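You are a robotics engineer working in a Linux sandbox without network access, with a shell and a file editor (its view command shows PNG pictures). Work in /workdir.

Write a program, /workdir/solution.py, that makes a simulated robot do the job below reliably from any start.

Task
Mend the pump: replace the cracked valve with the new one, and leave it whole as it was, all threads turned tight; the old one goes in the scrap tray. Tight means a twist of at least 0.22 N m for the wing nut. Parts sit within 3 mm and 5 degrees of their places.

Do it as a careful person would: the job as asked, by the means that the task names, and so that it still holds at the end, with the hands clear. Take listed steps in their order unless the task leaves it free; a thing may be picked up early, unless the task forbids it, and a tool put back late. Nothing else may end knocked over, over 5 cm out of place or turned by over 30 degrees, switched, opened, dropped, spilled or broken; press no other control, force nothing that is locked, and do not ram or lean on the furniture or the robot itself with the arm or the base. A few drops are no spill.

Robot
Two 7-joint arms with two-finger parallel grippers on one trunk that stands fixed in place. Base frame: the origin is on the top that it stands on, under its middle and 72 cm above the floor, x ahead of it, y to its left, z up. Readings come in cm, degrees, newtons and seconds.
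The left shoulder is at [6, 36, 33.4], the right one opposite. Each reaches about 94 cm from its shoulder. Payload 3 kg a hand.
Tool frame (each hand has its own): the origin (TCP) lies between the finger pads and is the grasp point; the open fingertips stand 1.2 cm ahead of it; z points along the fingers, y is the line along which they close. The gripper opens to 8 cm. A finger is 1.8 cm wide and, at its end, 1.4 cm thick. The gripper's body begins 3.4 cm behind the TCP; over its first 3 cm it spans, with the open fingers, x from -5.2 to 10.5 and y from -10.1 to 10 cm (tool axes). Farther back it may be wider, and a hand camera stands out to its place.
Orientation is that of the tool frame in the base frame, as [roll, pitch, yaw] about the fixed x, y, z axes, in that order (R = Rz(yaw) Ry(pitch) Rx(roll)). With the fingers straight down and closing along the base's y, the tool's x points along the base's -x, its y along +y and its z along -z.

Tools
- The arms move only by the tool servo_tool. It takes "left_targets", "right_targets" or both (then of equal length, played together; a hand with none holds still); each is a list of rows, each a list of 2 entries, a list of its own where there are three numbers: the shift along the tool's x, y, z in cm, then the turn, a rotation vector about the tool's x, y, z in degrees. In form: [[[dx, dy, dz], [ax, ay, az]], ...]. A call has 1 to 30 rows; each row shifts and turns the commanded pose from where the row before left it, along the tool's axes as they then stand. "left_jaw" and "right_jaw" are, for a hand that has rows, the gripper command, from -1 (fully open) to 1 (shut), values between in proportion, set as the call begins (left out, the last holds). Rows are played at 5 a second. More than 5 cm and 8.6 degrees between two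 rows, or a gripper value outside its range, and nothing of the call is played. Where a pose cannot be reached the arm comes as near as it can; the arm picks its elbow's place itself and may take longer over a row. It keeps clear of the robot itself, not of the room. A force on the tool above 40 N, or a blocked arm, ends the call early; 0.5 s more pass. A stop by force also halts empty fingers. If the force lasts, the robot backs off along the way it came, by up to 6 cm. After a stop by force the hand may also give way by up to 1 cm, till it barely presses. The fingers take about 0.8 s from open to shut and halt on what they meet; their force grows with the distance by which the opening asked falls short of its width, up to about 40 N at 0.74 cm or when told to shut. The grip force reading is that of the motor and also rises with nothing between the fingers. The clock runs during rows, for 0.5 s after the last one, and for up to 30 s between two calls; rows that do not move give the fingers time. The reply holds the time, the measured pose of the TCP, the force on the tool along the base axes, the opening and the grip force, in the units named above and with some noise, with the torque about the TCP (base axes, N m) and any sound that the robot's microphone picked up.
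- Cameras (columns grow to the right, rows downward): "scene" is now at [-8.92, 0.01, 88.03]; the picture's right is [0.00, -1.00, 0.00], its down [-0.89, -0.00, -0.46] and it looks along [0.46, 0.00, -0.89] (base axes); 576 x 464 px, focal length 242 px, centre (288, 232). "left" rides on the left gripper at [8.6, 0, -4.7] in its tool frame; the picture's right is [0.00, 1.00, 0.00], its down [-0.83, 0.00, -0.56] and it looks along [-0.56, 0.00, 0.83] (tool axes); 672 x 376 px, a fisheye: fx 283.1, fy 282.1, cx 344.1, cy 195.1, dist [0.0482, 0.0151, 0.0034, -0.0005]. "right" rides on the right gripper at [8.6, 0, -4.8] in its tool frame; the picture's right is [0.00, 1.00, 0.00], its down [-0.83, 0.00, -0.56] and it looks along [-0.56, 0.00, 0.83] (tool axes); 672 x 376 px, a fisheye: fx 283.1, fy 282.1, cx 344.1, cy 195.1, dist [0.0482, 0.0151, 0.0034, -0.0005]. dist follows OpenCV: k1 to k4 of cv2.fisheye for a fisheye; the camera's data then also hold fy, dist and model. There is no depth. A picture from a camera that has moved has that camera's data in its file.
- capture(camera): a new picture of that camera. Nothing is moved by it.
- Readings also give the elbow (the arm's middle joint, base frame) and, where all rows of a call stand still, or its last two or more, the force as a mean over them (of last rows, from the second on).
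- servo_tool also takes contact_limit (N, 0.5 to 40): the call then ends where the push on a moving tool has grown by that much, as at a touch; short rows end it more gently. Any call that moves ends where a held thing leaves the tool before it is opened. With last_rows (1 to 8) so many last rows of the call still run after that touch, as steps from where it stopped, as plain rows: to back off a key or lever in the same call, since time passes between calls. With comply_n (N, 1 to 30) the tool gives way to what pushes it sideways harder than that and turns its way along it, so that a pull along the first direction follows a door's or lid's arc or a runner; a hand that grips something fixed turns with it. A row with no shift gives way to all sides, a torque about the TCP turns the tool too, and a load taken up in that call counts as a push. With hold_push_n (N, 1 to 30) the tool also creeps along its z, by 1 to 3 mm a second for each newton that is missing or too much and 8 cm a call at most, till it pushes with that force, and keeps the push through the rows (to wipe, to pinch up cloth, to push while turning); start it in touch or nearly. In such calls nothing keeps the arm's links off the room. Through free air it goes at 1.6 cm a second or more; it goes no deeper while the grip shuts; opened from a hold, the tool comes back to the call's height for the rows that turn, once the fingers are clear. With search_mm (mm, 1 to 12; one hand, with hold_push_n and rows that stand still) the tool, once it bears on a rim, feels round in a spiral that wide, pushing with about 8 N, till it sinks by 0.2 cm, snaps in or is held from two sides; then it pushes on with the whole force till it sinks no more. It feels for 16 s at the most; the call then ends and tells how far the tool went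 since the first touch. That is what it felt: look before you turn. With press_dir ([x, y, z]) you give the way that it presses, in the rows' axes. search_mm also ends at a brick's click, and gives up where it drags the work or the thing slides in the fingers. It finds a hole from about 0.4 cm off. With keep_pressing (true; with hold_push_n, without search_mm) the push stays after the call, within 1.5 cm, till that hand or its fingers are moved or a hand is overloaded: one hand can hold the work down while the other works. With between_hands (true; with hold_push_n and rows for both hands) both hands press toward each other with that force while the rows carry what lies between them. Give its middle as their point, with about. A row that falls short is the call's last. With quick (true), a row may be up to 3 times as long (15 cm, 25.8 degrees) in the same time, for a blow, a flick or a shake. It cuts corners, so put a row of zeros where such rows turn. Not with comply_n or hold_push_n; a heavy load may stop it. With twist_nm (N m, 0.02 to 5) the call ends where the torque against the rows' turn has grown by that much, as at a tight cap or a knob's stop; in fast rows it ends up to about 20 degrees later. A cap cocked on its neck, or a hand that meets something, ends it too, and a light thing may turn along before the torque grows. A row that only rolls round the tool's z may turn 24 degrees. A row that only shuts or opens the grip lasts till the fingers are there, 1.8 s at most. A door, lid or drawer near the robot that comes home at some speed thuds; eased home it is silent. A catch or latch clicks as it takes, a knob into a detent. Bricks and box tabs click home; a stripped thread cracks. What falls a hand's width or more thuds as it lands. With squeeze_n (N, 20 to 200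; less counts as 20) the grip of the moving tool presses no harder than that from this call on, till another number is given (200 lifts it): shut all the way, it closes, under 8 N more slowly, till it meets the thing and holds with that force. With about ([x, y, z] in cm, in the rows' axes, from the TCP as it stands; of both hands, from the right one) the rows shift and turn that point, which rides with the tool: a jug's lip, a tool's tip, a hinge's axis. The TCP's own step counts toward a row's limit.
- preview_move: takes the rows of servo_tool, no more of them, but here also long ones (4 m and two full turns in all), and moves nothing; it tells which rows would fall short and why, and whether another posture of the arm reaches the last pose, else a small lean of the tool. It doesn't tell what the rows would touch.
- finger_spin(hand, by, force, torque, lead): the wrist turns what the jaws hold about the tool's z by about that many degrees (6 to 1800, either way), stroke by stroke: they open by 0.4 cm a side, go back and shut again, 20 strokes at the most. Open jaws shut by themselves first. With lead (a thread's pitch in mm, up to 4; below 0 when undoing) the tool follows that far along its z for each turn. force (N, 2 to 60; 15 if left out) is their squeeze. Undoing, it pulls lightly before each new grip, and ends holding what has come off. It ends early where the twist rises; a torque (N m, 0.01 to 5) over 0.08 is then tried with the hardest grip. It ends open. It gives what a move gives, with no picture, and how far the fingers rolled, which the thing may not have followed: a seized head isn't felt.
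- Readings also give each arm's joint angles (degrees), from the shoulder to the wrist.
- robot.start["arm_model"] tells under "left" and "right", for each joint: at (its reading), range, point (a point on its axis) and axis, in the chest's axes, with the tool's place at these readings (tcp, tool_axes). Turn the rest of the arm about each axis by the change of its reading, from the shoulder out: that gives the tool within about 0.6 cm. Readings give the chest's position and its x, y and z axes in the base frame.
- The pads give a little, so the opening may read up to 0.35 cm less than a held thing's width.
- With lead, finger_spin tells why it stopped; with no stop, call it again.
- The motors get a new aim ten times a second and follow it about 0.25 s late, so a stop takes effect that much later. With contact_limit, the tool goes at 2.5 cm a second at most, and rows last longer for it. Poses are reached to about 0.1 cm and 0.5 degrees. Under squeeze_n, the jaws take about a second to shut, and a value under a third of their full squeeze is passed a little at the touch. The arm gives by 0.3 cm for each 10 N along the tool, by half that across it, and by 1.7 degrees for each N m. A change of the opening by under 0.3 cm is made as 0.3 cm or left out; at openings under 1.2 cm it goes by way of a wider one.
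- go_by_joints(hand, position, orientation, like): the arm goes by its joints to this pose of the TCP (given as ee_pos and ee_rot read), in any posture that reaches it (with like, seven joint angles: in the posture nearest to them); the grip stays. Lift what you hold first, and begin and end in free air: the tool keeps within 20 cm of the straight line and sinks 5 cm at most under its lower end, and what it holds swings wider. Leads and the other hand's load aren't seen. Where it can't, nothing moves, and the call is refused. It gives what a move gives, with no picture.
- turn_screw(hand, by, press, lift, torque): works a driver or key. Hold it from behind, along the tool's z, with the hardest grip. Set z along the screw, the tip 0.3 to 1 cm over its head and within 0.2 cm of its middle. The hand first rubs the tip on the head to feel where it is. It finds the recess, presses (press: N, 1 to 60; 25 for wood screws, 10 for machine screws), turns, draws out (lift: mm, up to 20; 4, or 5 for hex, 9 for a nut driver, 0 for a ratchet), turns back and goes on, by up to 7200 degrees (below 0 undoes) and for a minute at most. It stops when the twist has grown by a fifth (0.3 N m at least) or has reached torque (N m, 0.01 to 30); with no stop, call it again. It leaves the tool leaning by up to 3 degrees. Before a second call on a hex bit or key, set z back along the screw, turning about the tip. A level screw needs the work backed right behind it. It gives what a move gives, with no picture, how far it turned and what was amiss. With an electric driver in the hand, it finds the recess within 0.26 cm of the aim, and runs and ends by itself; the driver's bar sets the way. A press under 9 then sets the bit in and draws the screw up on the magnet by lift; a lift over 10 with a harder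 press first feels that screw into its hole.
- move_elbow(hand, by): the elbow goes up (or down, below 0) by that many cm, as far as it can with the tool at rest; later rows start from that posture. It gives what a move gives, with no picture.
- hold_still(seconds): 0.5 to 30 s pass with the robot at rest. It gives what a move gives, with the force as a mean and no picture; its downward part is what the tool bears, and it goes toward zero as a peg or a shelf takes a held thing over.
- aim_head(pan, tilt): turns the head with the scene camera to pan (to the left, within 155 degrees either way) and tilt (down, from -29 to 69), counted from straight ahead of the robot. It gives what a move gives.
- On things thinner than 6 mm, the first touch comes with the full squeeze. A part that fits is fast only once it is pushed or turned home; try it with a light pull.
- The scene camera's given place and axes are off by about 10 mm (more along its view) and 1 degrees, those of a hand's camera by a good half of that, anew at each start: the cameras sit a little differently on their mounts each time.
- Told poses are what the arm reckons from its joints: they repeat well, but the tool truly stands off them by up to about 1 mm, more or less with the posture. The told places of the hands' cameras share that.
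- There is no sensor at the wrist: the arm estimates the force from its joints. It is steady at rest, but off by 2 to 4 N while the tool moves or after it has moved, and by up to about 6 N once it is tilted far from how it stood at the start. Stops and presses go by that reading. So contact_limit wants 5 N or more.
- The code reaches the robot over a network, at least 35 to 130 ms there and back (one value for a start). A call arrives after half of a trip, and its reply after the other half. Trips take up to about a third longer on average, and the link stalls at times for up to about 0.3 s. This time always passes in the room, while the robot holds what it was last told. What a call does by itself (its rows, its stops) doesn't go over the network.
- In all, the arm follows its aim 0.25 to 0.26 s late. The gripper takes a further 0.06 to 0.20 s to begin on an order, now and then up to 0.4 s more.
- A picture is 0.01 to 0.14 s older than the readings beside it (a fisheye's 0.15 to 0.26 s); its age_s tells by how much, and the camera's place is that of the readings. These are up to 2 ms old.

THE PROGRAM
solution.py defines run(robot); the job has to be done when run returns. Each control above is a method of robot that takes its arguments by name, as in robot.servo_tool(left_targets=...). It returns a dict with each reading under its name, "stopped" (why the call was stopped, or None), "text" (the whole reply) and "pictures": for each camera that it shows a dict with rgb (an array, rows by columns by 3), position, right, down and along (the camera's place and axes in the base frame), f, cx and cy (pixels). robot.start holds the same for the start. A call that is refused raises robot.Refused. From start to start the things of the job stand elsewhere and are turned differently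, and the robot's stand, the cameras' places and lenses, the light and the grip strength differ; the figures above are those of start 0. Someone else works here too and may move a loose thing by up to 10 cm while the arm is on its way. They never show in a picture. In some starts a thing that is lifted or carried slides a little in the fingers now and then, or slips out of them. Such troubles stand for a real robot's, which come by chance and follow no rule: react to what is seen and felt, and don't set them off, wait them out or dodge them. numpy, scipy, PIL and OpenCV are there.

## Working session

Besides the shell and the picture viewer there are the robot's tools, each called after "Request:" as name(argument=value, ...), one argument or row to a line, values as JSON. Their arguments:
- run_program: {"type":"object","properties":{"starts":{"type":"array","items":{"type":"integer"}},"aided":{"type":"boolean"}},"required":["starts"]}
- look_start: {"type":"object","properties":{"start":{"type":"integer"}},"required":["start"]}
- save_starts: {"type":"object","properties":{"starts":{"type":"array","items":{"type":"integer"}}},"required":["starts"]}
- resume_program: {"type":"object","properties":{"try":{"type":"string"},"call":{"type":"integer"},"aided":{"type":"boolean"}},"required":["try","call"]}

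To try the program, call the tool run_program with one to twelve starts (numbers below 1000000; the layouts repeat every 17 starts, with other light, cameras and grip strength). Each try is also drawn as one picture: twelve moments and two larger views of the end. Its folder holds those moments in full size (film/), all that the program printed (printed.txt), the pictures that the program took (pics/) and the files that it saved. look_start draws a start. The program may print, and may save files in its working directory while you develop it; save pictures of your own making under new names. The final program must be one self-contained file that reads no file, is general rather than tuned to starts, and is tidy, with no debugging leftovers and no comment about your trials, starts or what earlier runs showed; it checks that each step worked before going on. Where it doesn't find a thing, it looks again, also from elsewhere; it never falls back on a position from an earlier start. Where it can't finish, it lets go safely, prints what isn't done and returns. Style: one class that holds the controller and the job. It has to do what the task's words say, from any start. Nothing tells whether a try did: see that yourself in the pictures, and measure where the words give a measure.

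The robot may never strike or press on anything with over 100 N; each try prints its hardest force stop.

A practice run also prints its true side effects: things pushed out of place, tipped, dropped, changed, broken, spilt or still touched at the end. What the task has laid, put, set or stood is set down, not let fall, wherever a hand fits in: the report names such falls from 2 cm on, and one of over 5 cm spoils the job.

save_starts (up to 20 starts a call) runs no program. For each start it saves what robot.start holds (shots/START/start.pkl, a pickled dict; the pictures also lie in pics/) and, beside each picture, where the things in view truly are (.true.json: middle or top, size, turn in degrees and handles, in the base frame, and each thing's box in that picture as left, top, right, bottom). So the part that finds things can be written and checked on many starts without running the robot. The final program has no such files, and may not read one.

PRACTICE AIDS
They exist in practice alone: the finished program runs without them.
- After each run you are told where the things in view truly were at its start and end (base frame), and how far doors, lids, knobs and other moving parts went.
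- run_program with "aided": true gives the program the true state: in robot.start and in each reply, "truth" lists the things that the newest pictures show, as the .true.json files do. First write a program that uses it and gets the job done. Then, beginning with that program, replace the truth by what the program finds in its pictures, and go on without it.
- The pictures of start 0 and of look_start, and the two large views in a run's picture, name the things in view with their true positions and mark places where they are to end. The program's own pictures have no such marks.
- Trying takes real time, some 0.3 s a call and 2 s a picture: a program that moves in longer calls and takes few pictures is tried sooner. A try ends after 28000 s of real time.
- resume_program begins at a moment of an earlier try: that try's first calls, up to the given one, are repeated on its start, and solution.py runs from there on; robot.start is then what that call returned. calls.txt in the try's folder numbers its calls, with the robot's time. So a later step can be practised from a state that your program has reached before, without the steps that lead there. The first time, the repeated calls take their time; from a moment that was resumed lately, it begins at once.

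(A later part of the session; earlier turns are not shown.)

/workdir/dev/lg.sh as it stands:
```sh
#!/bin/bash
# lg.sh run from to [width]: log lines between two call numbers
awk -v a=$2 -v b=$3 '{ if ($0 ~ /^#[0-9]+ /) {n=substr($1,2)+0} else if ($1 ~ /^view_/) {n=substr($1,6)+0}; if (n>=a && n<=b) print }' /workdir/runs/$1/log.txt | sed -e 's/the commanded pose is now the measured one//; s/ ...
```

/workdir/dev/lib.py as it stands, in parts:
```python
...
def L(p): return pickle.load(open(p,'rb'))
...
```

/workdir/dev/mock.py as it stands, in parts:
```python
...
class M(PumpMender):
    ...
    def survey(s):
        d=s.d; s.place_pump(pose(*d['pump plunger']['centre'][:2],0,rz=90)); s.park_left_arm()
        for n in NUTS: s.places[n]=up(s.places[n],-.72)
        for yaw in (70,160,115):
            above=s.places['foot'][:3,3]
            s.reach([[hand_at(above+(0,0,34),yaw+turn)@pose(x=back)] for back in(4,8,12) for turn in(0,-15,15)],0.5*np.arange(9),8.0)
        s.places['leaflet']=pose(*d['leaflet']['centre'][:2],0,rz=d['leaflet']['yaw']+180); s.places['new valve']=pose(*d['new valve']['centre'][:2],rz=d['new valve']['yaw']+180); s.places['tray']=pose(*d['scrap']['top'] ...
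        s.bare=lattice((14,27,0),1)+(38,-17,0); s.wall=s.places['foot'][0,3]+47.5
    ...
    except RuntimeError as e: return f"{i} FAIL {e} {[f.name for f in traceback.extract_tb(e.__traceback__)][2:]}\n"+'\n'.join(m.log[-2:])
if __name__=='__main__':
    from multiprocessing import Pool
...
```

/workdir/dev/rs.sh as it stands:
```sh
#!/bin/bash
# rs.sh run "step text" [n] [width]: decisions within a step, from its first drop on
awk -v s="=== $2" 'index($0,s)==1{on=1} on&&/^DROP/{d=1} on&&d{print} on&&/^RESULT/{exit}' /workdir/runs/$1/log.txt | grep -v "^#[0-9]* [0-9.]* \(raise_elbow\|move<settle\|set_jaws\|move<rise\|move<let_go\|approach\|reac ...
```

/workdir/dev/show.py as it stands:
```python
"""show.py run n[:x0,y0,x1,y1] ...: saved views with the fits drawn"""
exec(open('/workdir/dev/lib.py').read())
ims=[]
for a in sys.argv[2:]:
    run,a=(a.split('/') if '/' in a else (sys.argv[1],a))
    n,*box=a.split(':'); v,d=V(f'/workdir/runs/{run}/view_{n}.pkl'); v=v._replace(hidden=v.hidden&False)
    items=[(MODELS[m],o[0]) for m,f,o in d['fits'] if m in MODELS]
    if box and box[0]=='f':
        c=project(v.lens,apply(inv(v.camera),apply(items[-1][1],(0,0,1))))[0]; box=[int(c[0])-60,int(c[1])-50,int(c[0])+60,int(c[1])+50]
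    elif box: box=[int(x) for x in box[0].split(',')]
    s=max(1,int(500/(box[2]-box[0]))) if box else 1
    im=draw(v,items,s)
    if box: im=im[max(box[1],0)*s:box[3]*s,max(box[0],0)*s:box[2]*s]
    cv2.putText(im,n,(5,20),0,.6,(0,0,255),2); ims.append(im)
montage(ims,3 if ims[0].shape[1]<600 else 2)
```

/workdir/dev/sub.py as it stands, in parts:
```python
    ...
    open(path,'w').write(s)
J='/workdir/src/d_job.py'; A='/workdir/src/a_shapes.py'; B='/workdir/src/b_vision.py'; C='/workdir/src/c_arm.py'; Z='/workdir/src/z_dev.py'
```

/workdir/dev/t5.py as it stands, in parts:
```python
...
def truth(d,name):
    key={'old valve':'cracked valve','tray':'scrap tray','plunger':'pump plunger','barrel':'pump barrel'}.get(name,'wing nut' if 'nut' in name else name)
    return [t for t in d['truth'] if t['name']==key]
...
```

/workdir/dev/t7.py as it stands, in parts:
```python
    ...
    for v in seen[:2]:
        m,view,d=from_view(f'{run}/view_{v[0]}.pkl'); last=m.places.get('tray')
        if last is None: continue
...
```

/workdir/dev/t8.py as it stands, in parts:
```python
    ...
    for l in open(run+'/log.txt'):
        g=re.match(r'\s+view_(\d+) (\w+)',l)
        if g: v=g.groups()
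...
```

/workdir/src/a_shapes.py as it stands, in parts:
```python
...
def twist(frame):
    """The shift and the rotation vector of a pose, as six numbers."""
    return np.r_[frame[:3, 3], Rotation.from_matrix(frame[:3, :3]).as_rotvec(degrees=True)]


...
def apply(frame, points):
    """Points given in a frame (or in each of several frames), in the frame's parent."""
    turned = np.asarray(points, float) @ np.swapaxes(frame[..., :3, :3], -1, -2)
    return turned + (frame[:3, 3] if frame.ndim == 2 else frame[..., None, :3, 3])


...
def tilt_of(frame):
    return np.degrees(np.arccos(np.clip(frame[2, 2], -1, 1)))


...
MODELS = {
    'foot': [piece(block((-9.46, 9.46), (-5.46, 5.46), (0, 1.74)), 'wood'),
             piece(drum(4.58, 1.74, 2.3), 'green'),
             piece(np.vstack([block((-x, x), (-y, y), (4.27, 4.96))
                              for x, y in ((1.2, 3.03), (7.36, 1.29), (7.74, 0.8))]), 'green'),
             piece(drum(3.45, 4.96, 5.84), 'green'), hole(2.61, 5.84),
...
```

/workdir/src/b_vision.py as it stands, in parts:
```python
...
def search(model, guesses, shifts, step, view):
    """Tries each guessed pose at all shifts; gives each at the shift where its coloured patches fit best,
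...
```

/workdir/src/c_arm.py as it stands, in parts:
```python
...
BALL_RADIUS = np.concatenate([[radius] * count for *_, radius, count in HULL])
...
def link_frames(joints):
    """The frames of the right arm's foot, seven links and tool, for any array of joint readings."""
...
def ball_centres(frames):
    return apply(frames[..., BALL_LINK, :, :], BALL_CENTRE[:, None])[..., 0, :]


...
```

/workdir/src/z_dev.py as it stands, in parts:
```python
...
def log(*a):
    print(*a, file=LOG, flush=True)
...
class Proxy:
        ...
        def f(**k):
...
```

View /workdir/runs/022_start123/film.png

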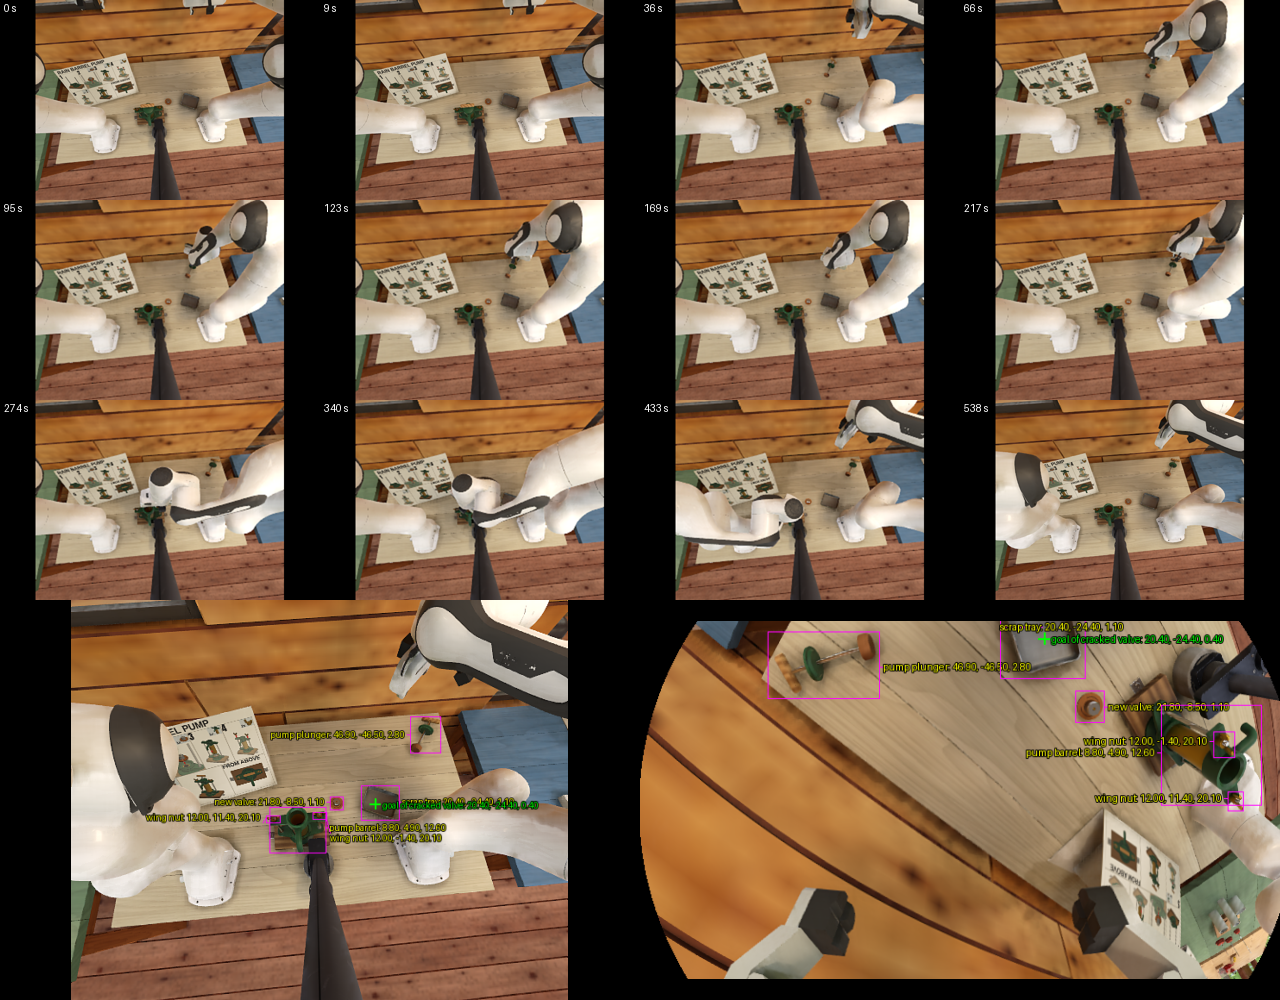

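```bash
cd /workdir; export OMP_NUM_THREADS=1; python - <<'EOF'
exec(open('/workdir/dev/lib.py').read())
qs=[L(f'/workdir/shots/{i}/start.pkl')['left_joint angles'] for i in range(17)]+[L(p)['ql'] for p in sorted(glob.glob('/workdir/runs/022*/view_1.pkl'))]
def sweep(*q):
    Q=np.concatenate([np.linspace(a,b,30) for a,b in zip(q,q[1:])]); B=ball_centres(link_frames(Q)); T=link_frames(Q)[:,8]
    X=np.maximum((B[...,0]+BALL_RADIUS).max(1),T[:,0,3]+2); return round(X[0]),round(X.max()),round(T[:,2,3].min()),round((B[...,0]-BALL_RADIUS).min())
park=(57,-35,0,55,0,60,0)
print([sweep(q,park)[:2] for q in qs])
for mid in ((0,-50,0,140,0,90,0),(0,-65,0,140,0,105,0),(20,-60,0,130,0,110,0)):
    print(mid,twist(link_frames(mid)[8])[:3],sweep(mid,park),[sweep(q,mid)[1]-sweep(q,mid)[0] for q in qs],min(sweep(q,mid)[2] for q in qs))
EOF
dev/rs.sh 022_start121 "take out the plunger" 9;  dev/rs.sh 022_start121 "take out the near nut" 8; dev/rs.sh 022_start124 "take out the barrel" 8; dev/rs.sh 022_start125 "take out the barrel" 8;  dev/rs.sh 022_start128 "take out the barrel" 8
```

```text
[(49, 51), (52, 57), (42, 45), (44, 50), (56, 56), (47, 52), (43, 48), (45, 49), (46, 49), (45, 47), (45, 49), (47, 51), (44, 53), (44, 49), (41, 43), (52, 57), (43, 47), (40, 47), (42, 46), (50, 52), (64, 64), (37, 42), (52, 56), (44, 52), (41, 44), (46, 53), (48, 52), (43, 48), (45, 53)]
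(0, -50, 0, 140, 0, 90, 0) [ 34.3  -36.    47.58] (41, 43, 48, -19) [0, 0, 0, 0, 0, 0, 0, 0, 0, 0, 0, 0, 1, 0, 0, 0, 0, 2, 0, 0, 0, 4, 0, 0, 0, 0, 0, 0, 0] 39
(0, -65, 0, 140, 0, 105, 0) [ 24.6  -36.    51.44] (31, 33, 51, -25) [0, 0, 0, 0, 0, 0, 0, 0, 0, 0, 0, 0, 0, 0, 0, 0, 0, 0, 0, 0, 0, 0, 0, 0, 0, 0, 0, 0, 0] 39
(20, -60, 0, 130, 0, 110, 0) [ 23.69 -29.56  56.53] (30, 31, 57, -23) [0, 0, 0, 0, 0, 0, 0, 0, 0, 0, 0, 0, 1, 0, 0, 0, 0, 1, 0, 0, 0, 1, 0, 0, 0, 0, 0, 0, 0] 39
DROP plunger [30.23 2.92 29.37 0.16 -0.01 86.76]
#33 44.9 back_off<<module><_run_code 1 p[30.21,2.97,44.28] w3.72 
#34 46.2 go_by_joints<raise_elbow<back_off go_by_joints {'hand': 'right'} p[30.18,2.98,44.28] w3.72 
 view_36 right plunger[11.4,-3.9,2.8]/-77/85
 sight plunger [16.28 10.76 1.74] yaw 131 tilt 0 
 reach [16.28 10.76 16.64] yaw 133 lean [ -9.32 -30.22] room 0.1 of 43
 view_41 right plunger[11.4,-3.9,2.8]/-77/85
 sight plunger NONE 
 sight plunger NONE upset
DROP near nut [28.37 6.32 23.64 0.05 0.18 80.62]
#141 214.0 back_off<<module><_run_code 1 p[28.35,6.42,25.12] w3.56 
#142 215.0 go_by_joints<raise_elbow<back_off go_by_joints {'hand': 'right'} p[28.36,6.42,25.13] w3.56 
 view_144 right nut[12.0,21.4,20.1]/-90/0 nut[19.1,8.3,1.2]/89/0
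 sight near nut [19.03 8.36 0. ] yaw 89 tilt 0 
 reach NONE of 128 best room -0.6
 view_146 right nut[12.0,21.4,20.1]/-90/0 nut[19.1,8.3,1.2]/89/0
 sight near nut [19.07 8.37 0. ] yaw 89 tilt 0 
DROP barrel [24.76 7.8 22.5 0.19 -0.24 83.36]
#114 191.2 back_off<<module><_run_code 1 p[24.75,7.66,35.42] w7.99 
#115 192.2 go_by_joints<raise_elbow<back_off go_by_joints {'hand': 'right'} p[24.72,7.69,35.43] w7.99 
 view_117 right barrel[39.1,0.1,5.9]/-92/87
 sight barrel [ 6.7 22.23 4.17] yaw -119 tilt 70 upset
 reach NONE of 8 best room -1.7
 view_119 right barrel[39.1,0.1,5.9]/-92/87
 sight barrel [ 7.34 22.43 4.21] yaw -122 tilt 70 upset
DROP barrel [33.84 -2.07 11.98 0.1 -0.12 84.26]
#345 533.6 back_off<<module><_run_code 6 p[33.9,-1.99,35.27] w7.99 heard: thud
#346 534.7 go_by_joints<raise_elbow<back_off go_by_joints {'hand': 'right'} p[33.93,-1.98,35.25] w7.99 
 view_348 right barrel[30.8,1.7,3.1]/-92/70
 sight barrel [38.68 2.22 2.41] yaw 88 tilt 70 upset
 reach NONE of 8 best room -1.7
 view_350 right barrel[30.8,1.7,3.1]/-92/70
 sight barrel [38.68 2.21 2.41] yaw 88 tilt 70 upset
DROP barrel [29.97 4.76 14.98 0.32 -0.14 86.4 ]
#397 599.8 back_off<<module><_run_code 4 p[29.96,4.78,35.42] w8.0 
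 view_399 right barrel[19.9,23.6,3.1]/-148/69
 sight barrel NONE upset
 reach [34.92 -1.52 22. ] yaw 128 lean [0. 0.] room 4.0 of 9
 view_404 right barrel[19.9,23.6,3.1]/-148/69
 sight barrel [23.29 16.52 2.43] yaw 31 tilt 70 upset
 reach NONE of 8 best room -2.7
```

```bash
cd /workdir; dev/rs.sh 022_start125 "take out the near nut" 200 | grep -v "move<take\|move<set_down\|back_off" | head -34; echo; dev/rs.sh 022_start128 "take out the near nut" 200 | grep -v "move<take\|move<set_down\|back_off" | head -34
```

```text
DROP near nut [33.94 0.06 23.69 0.22 -0.14 79.89]
 view_93 right nut[12.0,21.4,20.1]/-90/0 nut[27.6,5.3,0.7]/32/114
 sight near nut [28.28 4.29 1.24] yaw -149 tilt 115 upset
 reach [27.48 5.61 1.5 ] yaw 121 lean [-0. 0.] room 2.4 of 104
 view_98 right nut[12.0,21.4,20.1]/-90/0 nut[27.6,5.3,0.7]/32/114
 sight near nut [28.28 4.34 1.18] yaw -148 tilt 115 upset
#101 162.1 take<pick<bring 1 {jaw1.0} p[27.42,5.68,1.57] w3.6 
!!! RuntimeError('the near nut slipped out of the fingers') ['bring:1370','put_aside:1180','reach:818','approach:1510','approach:808','travel:1541','t
 view_108 right nut[12.0,21.4,20.1]/-90/0 nut[27.2,14.0,0.7]/-162/114
 sight near nut [27.64 12.85 1.22] yaw -162 tilt 115 upset
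 reach [27.4 13.59 1.75] yaw 123 lean [ 0. -20.] room 1.8 of 104
 view_113 right nut[12.0,21.4,20.1]/-90/0 nut[27.2,14.0,0.7]/-162/114
 sight near nut [27.57 12.87 1.2 ] yaw -162 tilt 114 upset
#116 183.6 take<pick<bring 1 {jaw1.0} p[27.45,13.69,2.02] w1.85 
 reach [34. 0.14 2.19] yaw 36 lean [ 5.43 -15.78] room 3.0 of 2754
 view_122 right nut[12.0,21.4,20.1]/-90/0 nut[34.7,0.1,5.3]/94/78
 load moved in hand by [ 0. -0.01 0.01 -0.23 -0.77 -0.4 ]
#124 197.1 set_down<put_aside<bring 5 {lim6} p[34.05,0.16,2.11] w1.85 
 view_128 right nut[12.0,21.4,20.1]/-90/0 nut[35.4,0.5,0.7]/83/114
 sight near nut [34.36 0.55 1.2 ] yaw 84 tilt 115 upset
#131 211.8 go_by_joints<raise_elbow<approach go_by_joints {'hand': 'right'} p[36.03,0.34,7.74] w5.54 
#132 213.1 go_by_joints<raise_elbow<approach go_by_joints {'hand': 'right'} p[36.03,0.38,7.84] w5.54 
 reach [36.02 0.36 1.73] yaw 173 lean [ 0. -18.] room 2.1 of 104
 view_135 right nut[12.0,21.4,20.1]/-90/0 nut[35.4,0.5,0.7]/83/114
 sight near nut [34.33 0.55 1.15] yaw 83 tilt 115 upset
#138 219.2 take<pick<bring 1 {jaw1.0} p[35.96,0.35,1.69] w3.6 
 reach [34.18 0.49 2.36] yaw 69 lean [ 0.17 48.33] room 0.5 of 2754
 view_144 right nut[12.0,21.4,20.1]/-90/0 nut[33.9,-0.2,5.4]/-21/48
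 load moved in hand by [-0. -0.02 0.01 -0.25 0.59 0.96]
#146 234.8 set_down<put_aside<bring 5 {lim6} p[34.15,0.5,2.34] w3.6 
 view_150 right nut[12.0,21.4,20.1]/-90/0 nut[33.4,-1.5,0.7]/-20/114
 sight near nut [33.82 -0.47 1.21] yaw -20 tilt 115 upset
#153 246.3 go_by_joints<raise_elbow<approach go_by_joints {'hand': 'right'} p[33.31,-1.96,7.73] w5.38 
#154 247.3 go_by_joints<raise_elbow<approach go_by_joints {'hand': 'right'} p[33.29,-1.96,7.7] w5.38 

DROP near nut [33.92 -0.07 23.75 0.2 0.02 79.88]
 view_94 right
 sight near nut NONE upset
 reach [34.62 -8.04 22. ] yaw 95 lean [-0. -0.] room 4.0 of 9
 view_99 right
 sight near nut [ 22.91 -16.92 2.35] yaw 82 tilt 180 upset
 reach [ 23.12 -16.95 1.81] yaw 352 lean [-0. 30.] room 2.0 of 104
 view_104 right
 sight near nut [ 22.87 -16.79 2.4 ] yaw -98 tilt 180 upset
 reach [ 22.92 -16.79 1.75] yaw 82 lean [-0. 20.] room 1.9 of 104
 view_109 right
 sight near nut [ 22.84 -16.8 2.37] yaw 82 tilt 179 upset
 reach [ 23.04 -16.8 1.81] yaw 352 lean [-0. 30.] room 2.0 of 104
 view_114 right
 sight near nut [ 22.87 -16.76 2.37] yaw 82 tilt 180 upset
#117 187.4 take<pick<bring 1 {jaw1.0} p[23.09,-16.81,1.8] w0.0 
!!! RuntimeError('the fingers missed the near nut') ['bring:1368','pick:1141','take:1110']
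 reach [ 23.07 -16.79 1.81] yaw 352 lean [ 0. 30.] room 2.0 of 104
 view_125 right nut[12.0,21.4,20.1]/-90/0 nut[21.1,-17.0,0.7]/-120/114
 sight near nut [ 20.21 -16.49 1.21] yaw 60 tilt 115 upset
 reach [ 21.77 -17.38 1.82] yaw 330 lean [ 0. 40.] room 0.9 of 104
 view_130 right nut[12.0,21.4,20.1]/-90/0 nut[21.1,-17.0,0.7]/-120/114
 sight near nut [ 20.19 -16.44 1.22] yaw 60 tilt 115 upset
#133 204.5 take<pick<bring 1 {jaw1.0} p[21.78,-17.28,1.79] w3.65 
 reach [33.7 -0.05 2.53] yaw 10 lean [ 0.01 -18.71] room 2.8 of 2754
 view_139 right nut[12.0,21.4,20.1]/-90/0 nut[34.4,0.0,5.4]/-80/55
 load moved in hand by [-0. -0.01 0.09 1.65 -0.96 -2.09]
#141 217.6 set_down<put_aside<bring 5 {lim6} p[33.65,-0.02,2.54] w3.63 
 view_145 right nut[12.0,21.4,20.1]/-90/0 nut[35.4,0.3,0.7]/-80/114
 sight near nut [34.27 0.04 1.25] yaw 100 tilt 114 upset
 reach [35.92 0.34 1.73] yaw 190 lean [ -0. -18.] room 2.1 of 104
 view_151 right nut[12.0,21.4,20.1]/-90/0 nut[35.4,0.3,0.7]/-80/114
 sight near nut [34.34 0.12 1.16] yaw 100 tilt 115 upset
#154 239.7 take<pick<bring 1 {jaw1.0} p[35.92,0.38,1.65] w3.64 
```

```bash
cd /workdir; F='move<take\|move<set_down\|back_off\|go_by_joints\|load moved'; dev/rs.sh 022_start128 "put in the new valve" 200 | grep -v "$F" | head -24; echo; dev/rs.sh 022_start129 "put in the new valve" 200 | grep -v "$F"| head -12; echo; for a in "127 take out the near nut" "131 take out the near nut" "131 take out the far nut" "131 put in the new valve" "122 scrap the old valve"; do dev/rs.sh 022_start${a%% *} "${a#* }" 400 170 | grep -B3 -m1 "did not get" | sed 's/\[.bring.*//'; done
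```

```text
DROP new valve [30.8 -0.82 10.94 0.32 -0.05 79.8 ]
 view_622 right new[23.9,6.6,1.1]/-99/0
 sight new valve [23.93 6.55 0. ] yaw 82 tilt 0 
 reach [23.93 6.55 2.35] yaw 124 lean [-0. 0.] room 3.1 of 1261
 view_627 right new[23.9,6.6,1.1]/-99/0
 sight new valve [24.01 6.56 0. ] yaw 82 tilt 0 
#630 954.9 take<pick<bring 1 {jaw1.0} p[24.01,6.54,2.39] w2.51 
 reach NONE of 1 best room -0.6
 reach [36.03 -9.99 2.39] yaw 122 lean [-0.1 0.1] room 4.0 of 306
 view_636 right new[36.0,-9.9,5.0]/-100/0
#638 964.3 set_down<put_aside<insert 5 {lim6} p[36.02,-9.95,2.39] w2.51 STOP stopped in row 5 : the force on the tool changed by as much as was asked;
 view_642 right new[36.0,-9.9,1.1]/-101/0
 sight new valve [36.05 -9.92 0. ] yaw 80 tilt 0 
 reach [36.05 -9.92 2.35] yaw 122 lean [-0. -0.] room 3.1 of 1261
 view_647 right new[36.0,-9.9,1.1]/-101/0
 sight new valve [36.07 -9.93 0. ] yaw 80 tilt 0 
#650 975.7 take<pick<bring 1 {jaw1.0} p[36.02,-9.97,2.35] w2.51 
 reach NONE of 1 best room -0.6
 reach [36.03 -9.98 2.35] yaw 122 lean [-0.1 -0.2] room 4.0 of 306
 view_656 right new[36.1,-9.9,5.0]/-101/0
#658 983.9 set_down<put_aside<insert 5 {lim6} p[36.01,-9.98,2.33] w2.51 
 view_662 right new[36.0,-10.0,1.1]/-100/0
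 sight new valve [36.08 -9.97 0. ] yaw 81 tilt 0 
 reach [36.08 -9.97 2.35] yaw 123 lean [-0. 0.] room 3.1 of 1261

DROP new valve [ 34.88 1.76 11.05 0.2 -0.01 155.6 ]
 view_376 right new[35.5,-2.6,1.1]/146/180
 sight new valve [35.47 -2.61 1.99] yaw 21 tilt 179 upset
 reach [35.51 -2.71 2.18] yaw 291 lean [ 0. 15.] room 2.2 of 104
 view_381 right new[35.5,-2.6,1.1]/146/180
 sight new valve [35.44 -2.62 1.96] yaw 75 tilt 179 upset
 reach [35.51 -2.64 2.15] yaw 165 lean [ 0. -9.] room 2.7 of 104
 view_387 right new[35.5,-2.6,1.1]/146/180
 sight new valve [35.51 -2.64 2.08] yaw -20 tilt 180 upset
 reach [35.47 -2.76 2.26] yaw 70 lean [ -0. -18.] room 0.5 of 104
 view_392 right new[35.5,-2.6,1.1]/146/180
 sight new valve [35.46 -2.57 1.98] yaw 15 tilt 179 upset

 sight near nut [21.95 6.45 0. ] yaw 82 tilt 0 
#102 165.7 move<take<pick 2 p[21.85,6.48,4.49] w3.19 
#103 167.8 move<take<pick 3 {lim12} p[21.94,6.45,2.02] w3.19 STOP stopped in row 3 : the force on the tool changed by as much as was asked; the commanded pose now lies on
!!! RuntimeError("the hand did not get where it should (stopped in row 3 : the force on the tool changed by as much as was asked; the commanded pose now lies on the row's
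 sight near nut [35.06 21.77 1.21] yaw -144 tilt 114 upset
#111 180.9 move<take<pick 2 p[34.59,22.37,4.82] w5.5 
#112 182.9 move<take<pick 4 {lim12} p[34.61,22.5,2.54] w5.5 STOP stopped in row 4 : the force on the tool changed by as much as was asked; the commanded pose now lies on 
!!! RuntimeError("the hand did not get where it should (stopped in row 4 : the force on the tool changed by as much as was asked; the commanded pose now lies on the row's
 sight far nut [26.8 18.52 0. ] yaw 131 tilt 0 
#211 332.9 move<take<pick 2 p[26.8,18.55,4.52] w3.2 
#212 334.9 move<take<pick 4 {lim12} p[26.82,18.45,1.96] w3.2 STOP stopped in row 4 : the force on the tool changed by as much as was asked; the commanded pose now lies on
!!! RuntimeError("the hand did not get where it should (stopped in row 4 : the force on the tool changed by as much as was asked; the commanded pose now lies on the row's
 view_371 right new[16.8,19.9,8.1]/-89/0
 load moved in hand by [ 0.24 -0.02 -0.83 0.32 -2.91 21.12]
#373 559.2 move<insert<bring 3 p[16.79,20.22,8.74] w2.5 STOP stopped in row 3 : the force on the tool passed its limit at 40 N (the readings are from after the stop); sto
!!! RuntimeError('the hand did not get where it should (stopped in row 3 : the force on the tool passed its limit at 40 N (the readings are from after the stop); )') ['br
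 reach [ 4.68 13.62 1.75] yaw 192 lean [ -0. -20.] room 1.2 of 104
#222 351.7 move<take<pick 2 p[4.67,-13.65,4.82] w6.99 left joints allow a turn about the tool's z of: [140.0,-260.0]
#223 353.8 move<take<pick 4 {lim12} p[4.68,-13.56,1.83] w6.99 STOP stopped in row 4 (left hand): the force on the tool passed its limit at 40 N (the readings are from aft
!!! RuntimeError('the hand did not get where it should (stopped in row 4 (left hand): the force on the tool passed its limit at 40 N (the readings are from after the stop
```

```bash
cd /workdir; export OMP_NUM_THREADS=1; for a in "127 97 103" "131 107 112" "131 206 212"; do set -- $a; dev/lg.sh 022_start$1 $2 $3 200 | grep "reach \|^#.*take" | sed 's/STOP.*/STOP/'; done; python dev/show.py x 022_start127/100 022_start131/109 022_start131/209 022_start131/371
```

```text
 reach [21.93 6.33 1.5 ] yaw 99 lean [ -9.69 -20.15] room 1.0 of 128 cpu 0.3
#102 165.7 move<take<pick 2 p[21.85,6.48,4.49] r[169.3,20.0,-84.5] F[0.7,0.1,0.1] Tz0.0 w3.19 g0.0 q[ 59 21 13 142 76 14 -101] 
#103 167.8 move<take<pick 3 {'contact_limit': 12} p[21.94,6.45,2.02] r[169.4,19.9,-84.9] F[0.0,-0.9,2.1] Tz-0.21 w3.19 g0.0 q[ 56 26 16 139 82 11 -108] STOP
 reach [34.62 22.39 1.82] yaw 232 lean [ 0. 40.] room -0.3 of 104 cpu 0.4
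#111 180.9 move<take<pick 2 p[34.59,22.37,4.82] r[179.9,-40.0,51.6] F[-0.2,-0.5,0.6] Tz0.03 w5.5 g0.0 q[ 59 41 1 104 -131 8 -43] 
#112 182.9 move<take<pick 4 {'contact_limit': 12} p[34.61,22.5,2.54] r[179.7,-40.0,51.7] F[0.0,0.4,1.6] Tz0.13 w5.5 g0.0 q[ 57 44 3 102 -133 10 -42] STOP
 reach [26.77 18.51 1.5 ] yaw 146 lean [ -9.69 -20.15] room 0.9 of 128 cpu 0.4
#210 331.9 move<settle<take 1 p[26.77,18.53,7.53] r[169.6,20.1,-36.0] F[0.8,0.4,-1.3] Tz-0.12 w3.2 g0.1 q[ 61 32 4 113 27 45 -103] 
#211 332.9 move<take<pick 2 p[26.8,18.55,4.52] r[169.6,19.4,-36.0] F[0.5,0.3,-1.0] Tz0.0 w3.2 g0.0 q[ 60 36 5 112 27 42 -103] 
#212 334.9 move<take<pick 4 {'contact_limit': 12} p[26.82,18.45,1.96] r[169.7,20.0,-36.0] F[-0.9,0.7,1.0] Tz-0.08 w3.2 g0.0 q[ 59 40 6 111 28 40 -105] STOPTraceback (most recent call last):
  File "/workdir/dev/show.py", line 6, in <module>
    n,*box=a.split(':'); v,d=V(f'/workdir/runs/{run}/view_{n}.pkl'); v=v._replace(hidden=v.hidden&False)
                             ~^^^^^^^^^^^^^^^^^^^^^^^^^^^^^^^^^^^^^
  File "<string>", line 45, in V
  File "<string>", line 4, in L
FileNotFoundError: [Errno 2] No such file or directory: '/workdir/runs/022_start127/view_100.pkl'
```

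View /tmp/a.png

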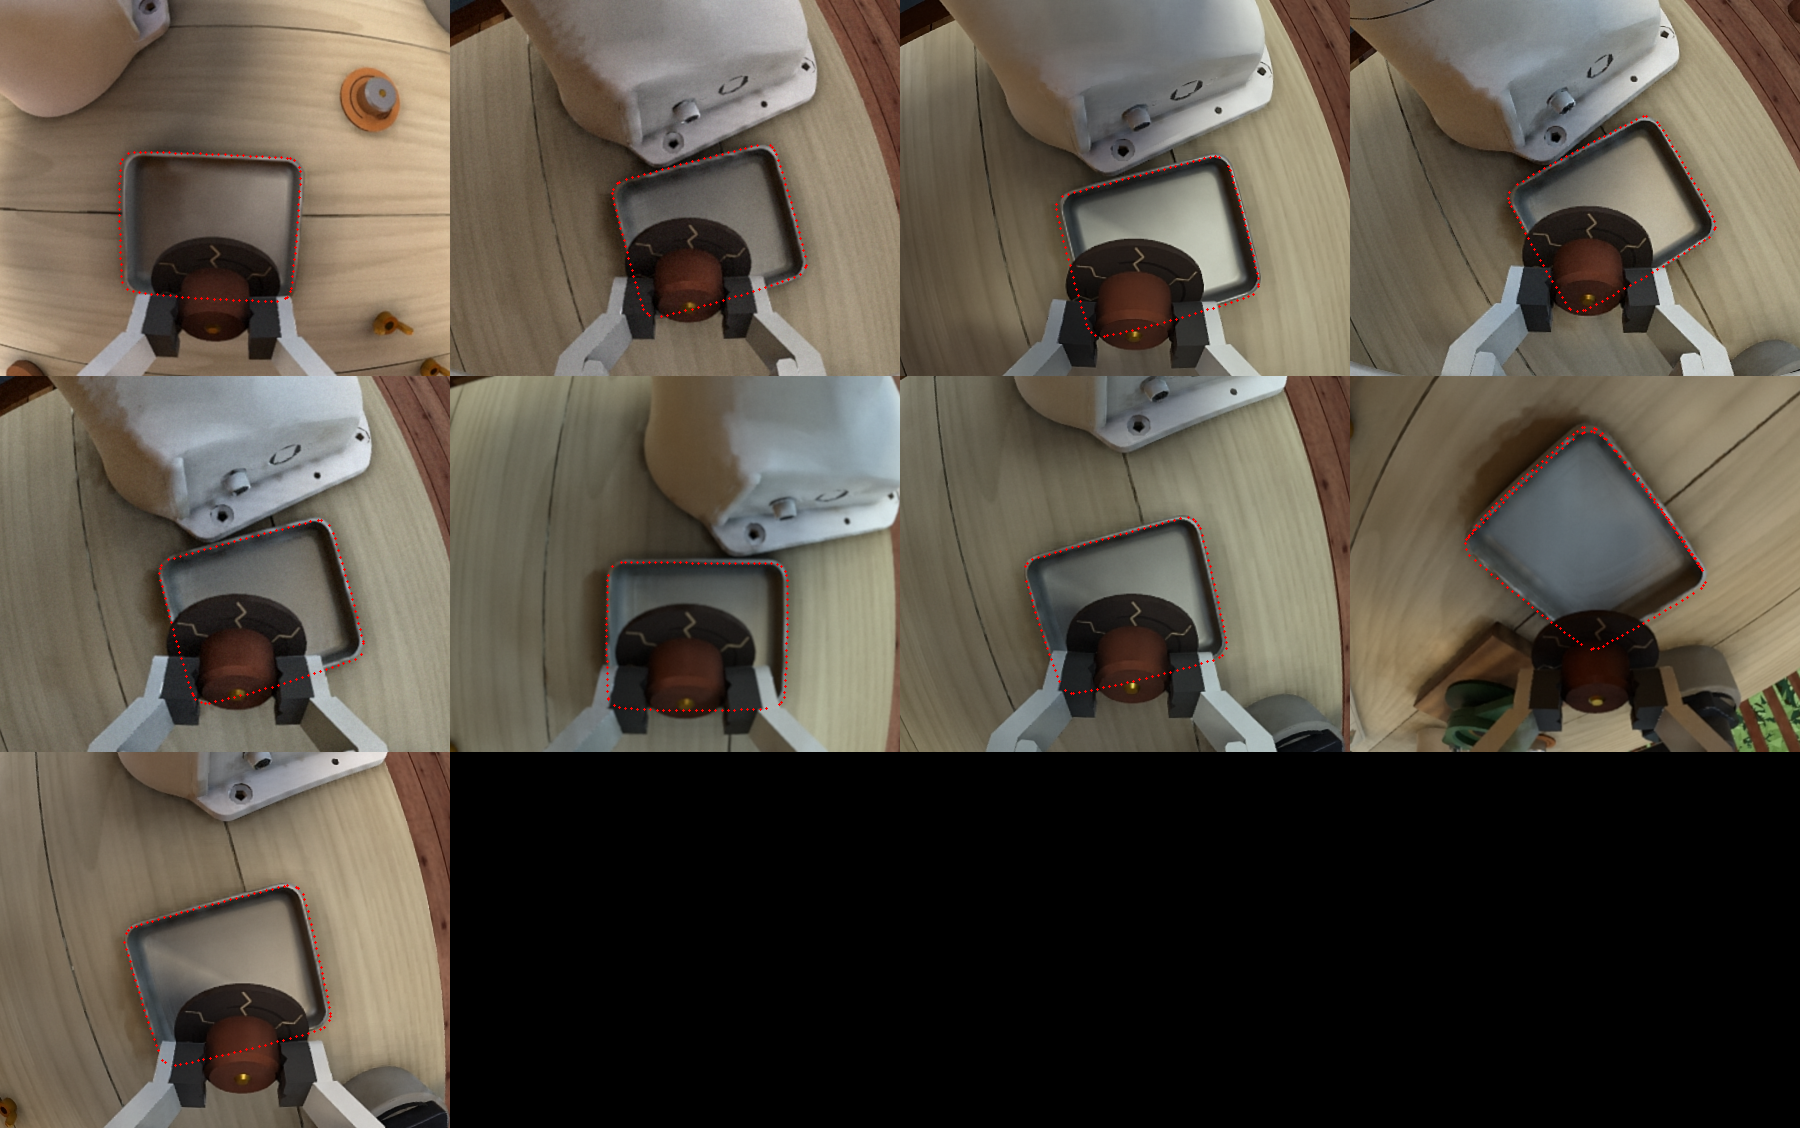

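```bash
cd /workdir; export OMP_NUM_THREADS=1; cat > dev/sights.py <<'EOF'
"""sights.py run-prefix: right and wrong sightings of loose parts, by score and share"""
exec(open('/workdir/dev/lib.py').read()); exec(open('/workdir/src/d_job.py').read())
import re,collections
KEY={'old valve':'cracked valve','plunger':'pump plunger','barrel':'pump barrel','near nut':'wing nut','far nut':'wing nut','new valve':'new valve'}
def centre(name,T):
    P=np.concatenate([p.corners for p in MODELS[name]]); return apply(T,(P.min(0)+P.max(0))/2)
def verdict(name,T,truth):
    ts=[t for t in truth if t['name']==KEY[name]]
    if not ts: return 'unseen'
    t=min(ts,key=lambda t:np.linalg.norm(centre(name,T)-t['centre'])); d=np.linalg.norm(centre(name,T)-t['centre'])
    return 'right' if d<1.2 and abs(tilt_of(T)-t.get('tilt',0))<20 else 'pose' if d<4 else 'wrong'
if __name__=='__main__':
  rows=[]
  for run in sorted(glob.glob(f'/workdir/runs/{sys.argv[1]}*')):
    if '123' in run: continue
    locs=[]; k=0
    for l in open(run+'/log.txt'):
        g=re.match(r'\s+view_(\d+) (\w+)',l)
        if g: v=g.groups(); locs=[]; k=0
        g=re.search(r'span (.*) -> .* score ([-\d.]+) share ([\d.]+)',l)
        if g: locs.append((float(g.group(2)),float(g.group(3)),g.group(1)))
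        g=re.match(r'\s+sight (.*?) (NONE|\[)',l)
        if g:
            name=g.group(1)
            if name in KEY and g.group(2)=='[' and locs:
                d=L(f'{run}/view_{v[0]}.pkl'); T=[f for f in d['fits'] if f[0]==name][-1][2][0]
                if locs[-1][2].startswith('(1, 1'): locs=[x for x in locs if x[2].startswith('(1, 1')]
                sc,sh,span=max(locs,key=lambda x:x[0]+2*x[1])
                rows.append((name,v[1],verdict(name,T,d['truth']),sc,sh,np.linalg.norm(d['camera'][:3,3]-T[:3,3]),run[-3:],v[0],tilt_of(T),len(locs)>1))
            locs=[]
  pickle.dump(rows,open('/tmp/rows.pkl','wb'))
  G=collections.defaultdict(list)
  for r in rows: G[(r[0].replace('near ','').replace('far ',''),r[1],r[2])].append(r[3:6])
  for k in sorted(G):
    a=np.array(G[k]); print(k,len(a),'score',np.percentile(a[:,0],(0,10,50,90,100)).round(2),'share',np.percentile(a[:,1],(0,10,50,90,100)).round(2),'dist',np.percentile(a[:,2],(10,50,90)).round())
EOF
python dev/sights.py 022
```

```text
('barrel', 'right', 'pose') 1 score [0.29 0.29 0.29 0.29 0.29] share [0.74 0.74 0.74 0.74 0.74] dist [38. 38. 38.]
('barrel', 'right', 'right') 27 score [0.43 0.46 0.56 0.7  0.72] share [0.72 0.73 0.81 0.89 0.9 ] dist [25. 43. 66.]
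('barrel', 'right', 'wrong') 8 score [0.2  0.2  0.21 0.22 0.22] share [0.46 0.47 0.5  0.71 0.73] dist [39. 47. 49.]
('new valve', 'right', 'right') 131 score [0.32 0.46 0.51 0.55 0.65] share [0.74 0.82 0.88 0.95 0.98] dist [12. 15. 30.]
('nut', 'right', 'pose') 21 score [0.12 0.23 0.32 0.53 0.55] share [0.52 0.53 0.58 0.87 0.9 ] dist [13. 15. 67.]
('nut', 'right', 'right') 87 score [0.23 0.43 0.57 0.68 0.79] share [0.63 0.8  0.88 0.94 0.96] dist [13. 15. 33.]
('nut', 'right', 'unseen') 4 score [0.44 0.44 0.51 0.63 0.65] share [0.89 0.89 0.9  0.92 0.92] dist [14. 14. 23.]
('old valve', 'right', 'pose') 8 score [0.33 0.33 0.44 0.67 0.68] share [0.67 0.68 0.97 0.98 0.98] dist [35. 45. 52.]
('old valve', 'right', 'right') 18 score [0.29 0.32 0.49 0.75 0.77] share [0.77 0.85 0.96 0.99 0.99] dist [14. 26. 73.]
('old valve', 'right', 'unseen') 5 score [0.21 0.21 0.23 0.24 0.24] share [0.54 0.55 0.57 0.61 0.62] dist [38. 42. 51.]
('old valve', 'right', 'wrong') 8 score [0.2  0.22 0.29 0.34 0.38] share [0.5  0.58 0.77 0.94 0.97] dist [27. 58. 71.]
('old valve', 'scene', 'unseen') 13 score [0.26 0.26 0.32 0.39 0.47] share [0.68 0.76 0.83 0.91 0.92] dist [86. 91. 98.]
('old valve', 'scene', 'wrong') 6 score [0.22 0.24 0.27 0.32 0.32] share [0.85 0.86 0.88 0.94 0.95] dist [87. 89. 90.]
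('plunger', 'right', 'right') 32 score [0.26 0.28 0.38 0.53 0.63] share [0.58 0.7  0.78 0.87 0.99] dist [19. 20. 55.]
('plunger', 'right', 'wrong') 5 score [0.23 0.23 0.24 0.3  0.31] share [0.54 0.54 0.55 0.6  0.61] dist [50. 53. 53.]
('plunger', 'scene', 'pose') 1 score [0.36 0.36 0.36 0.36 0.36] share [0.88 0.88 0.88 0.88 0.88] dist [101. 101. 101.]
```

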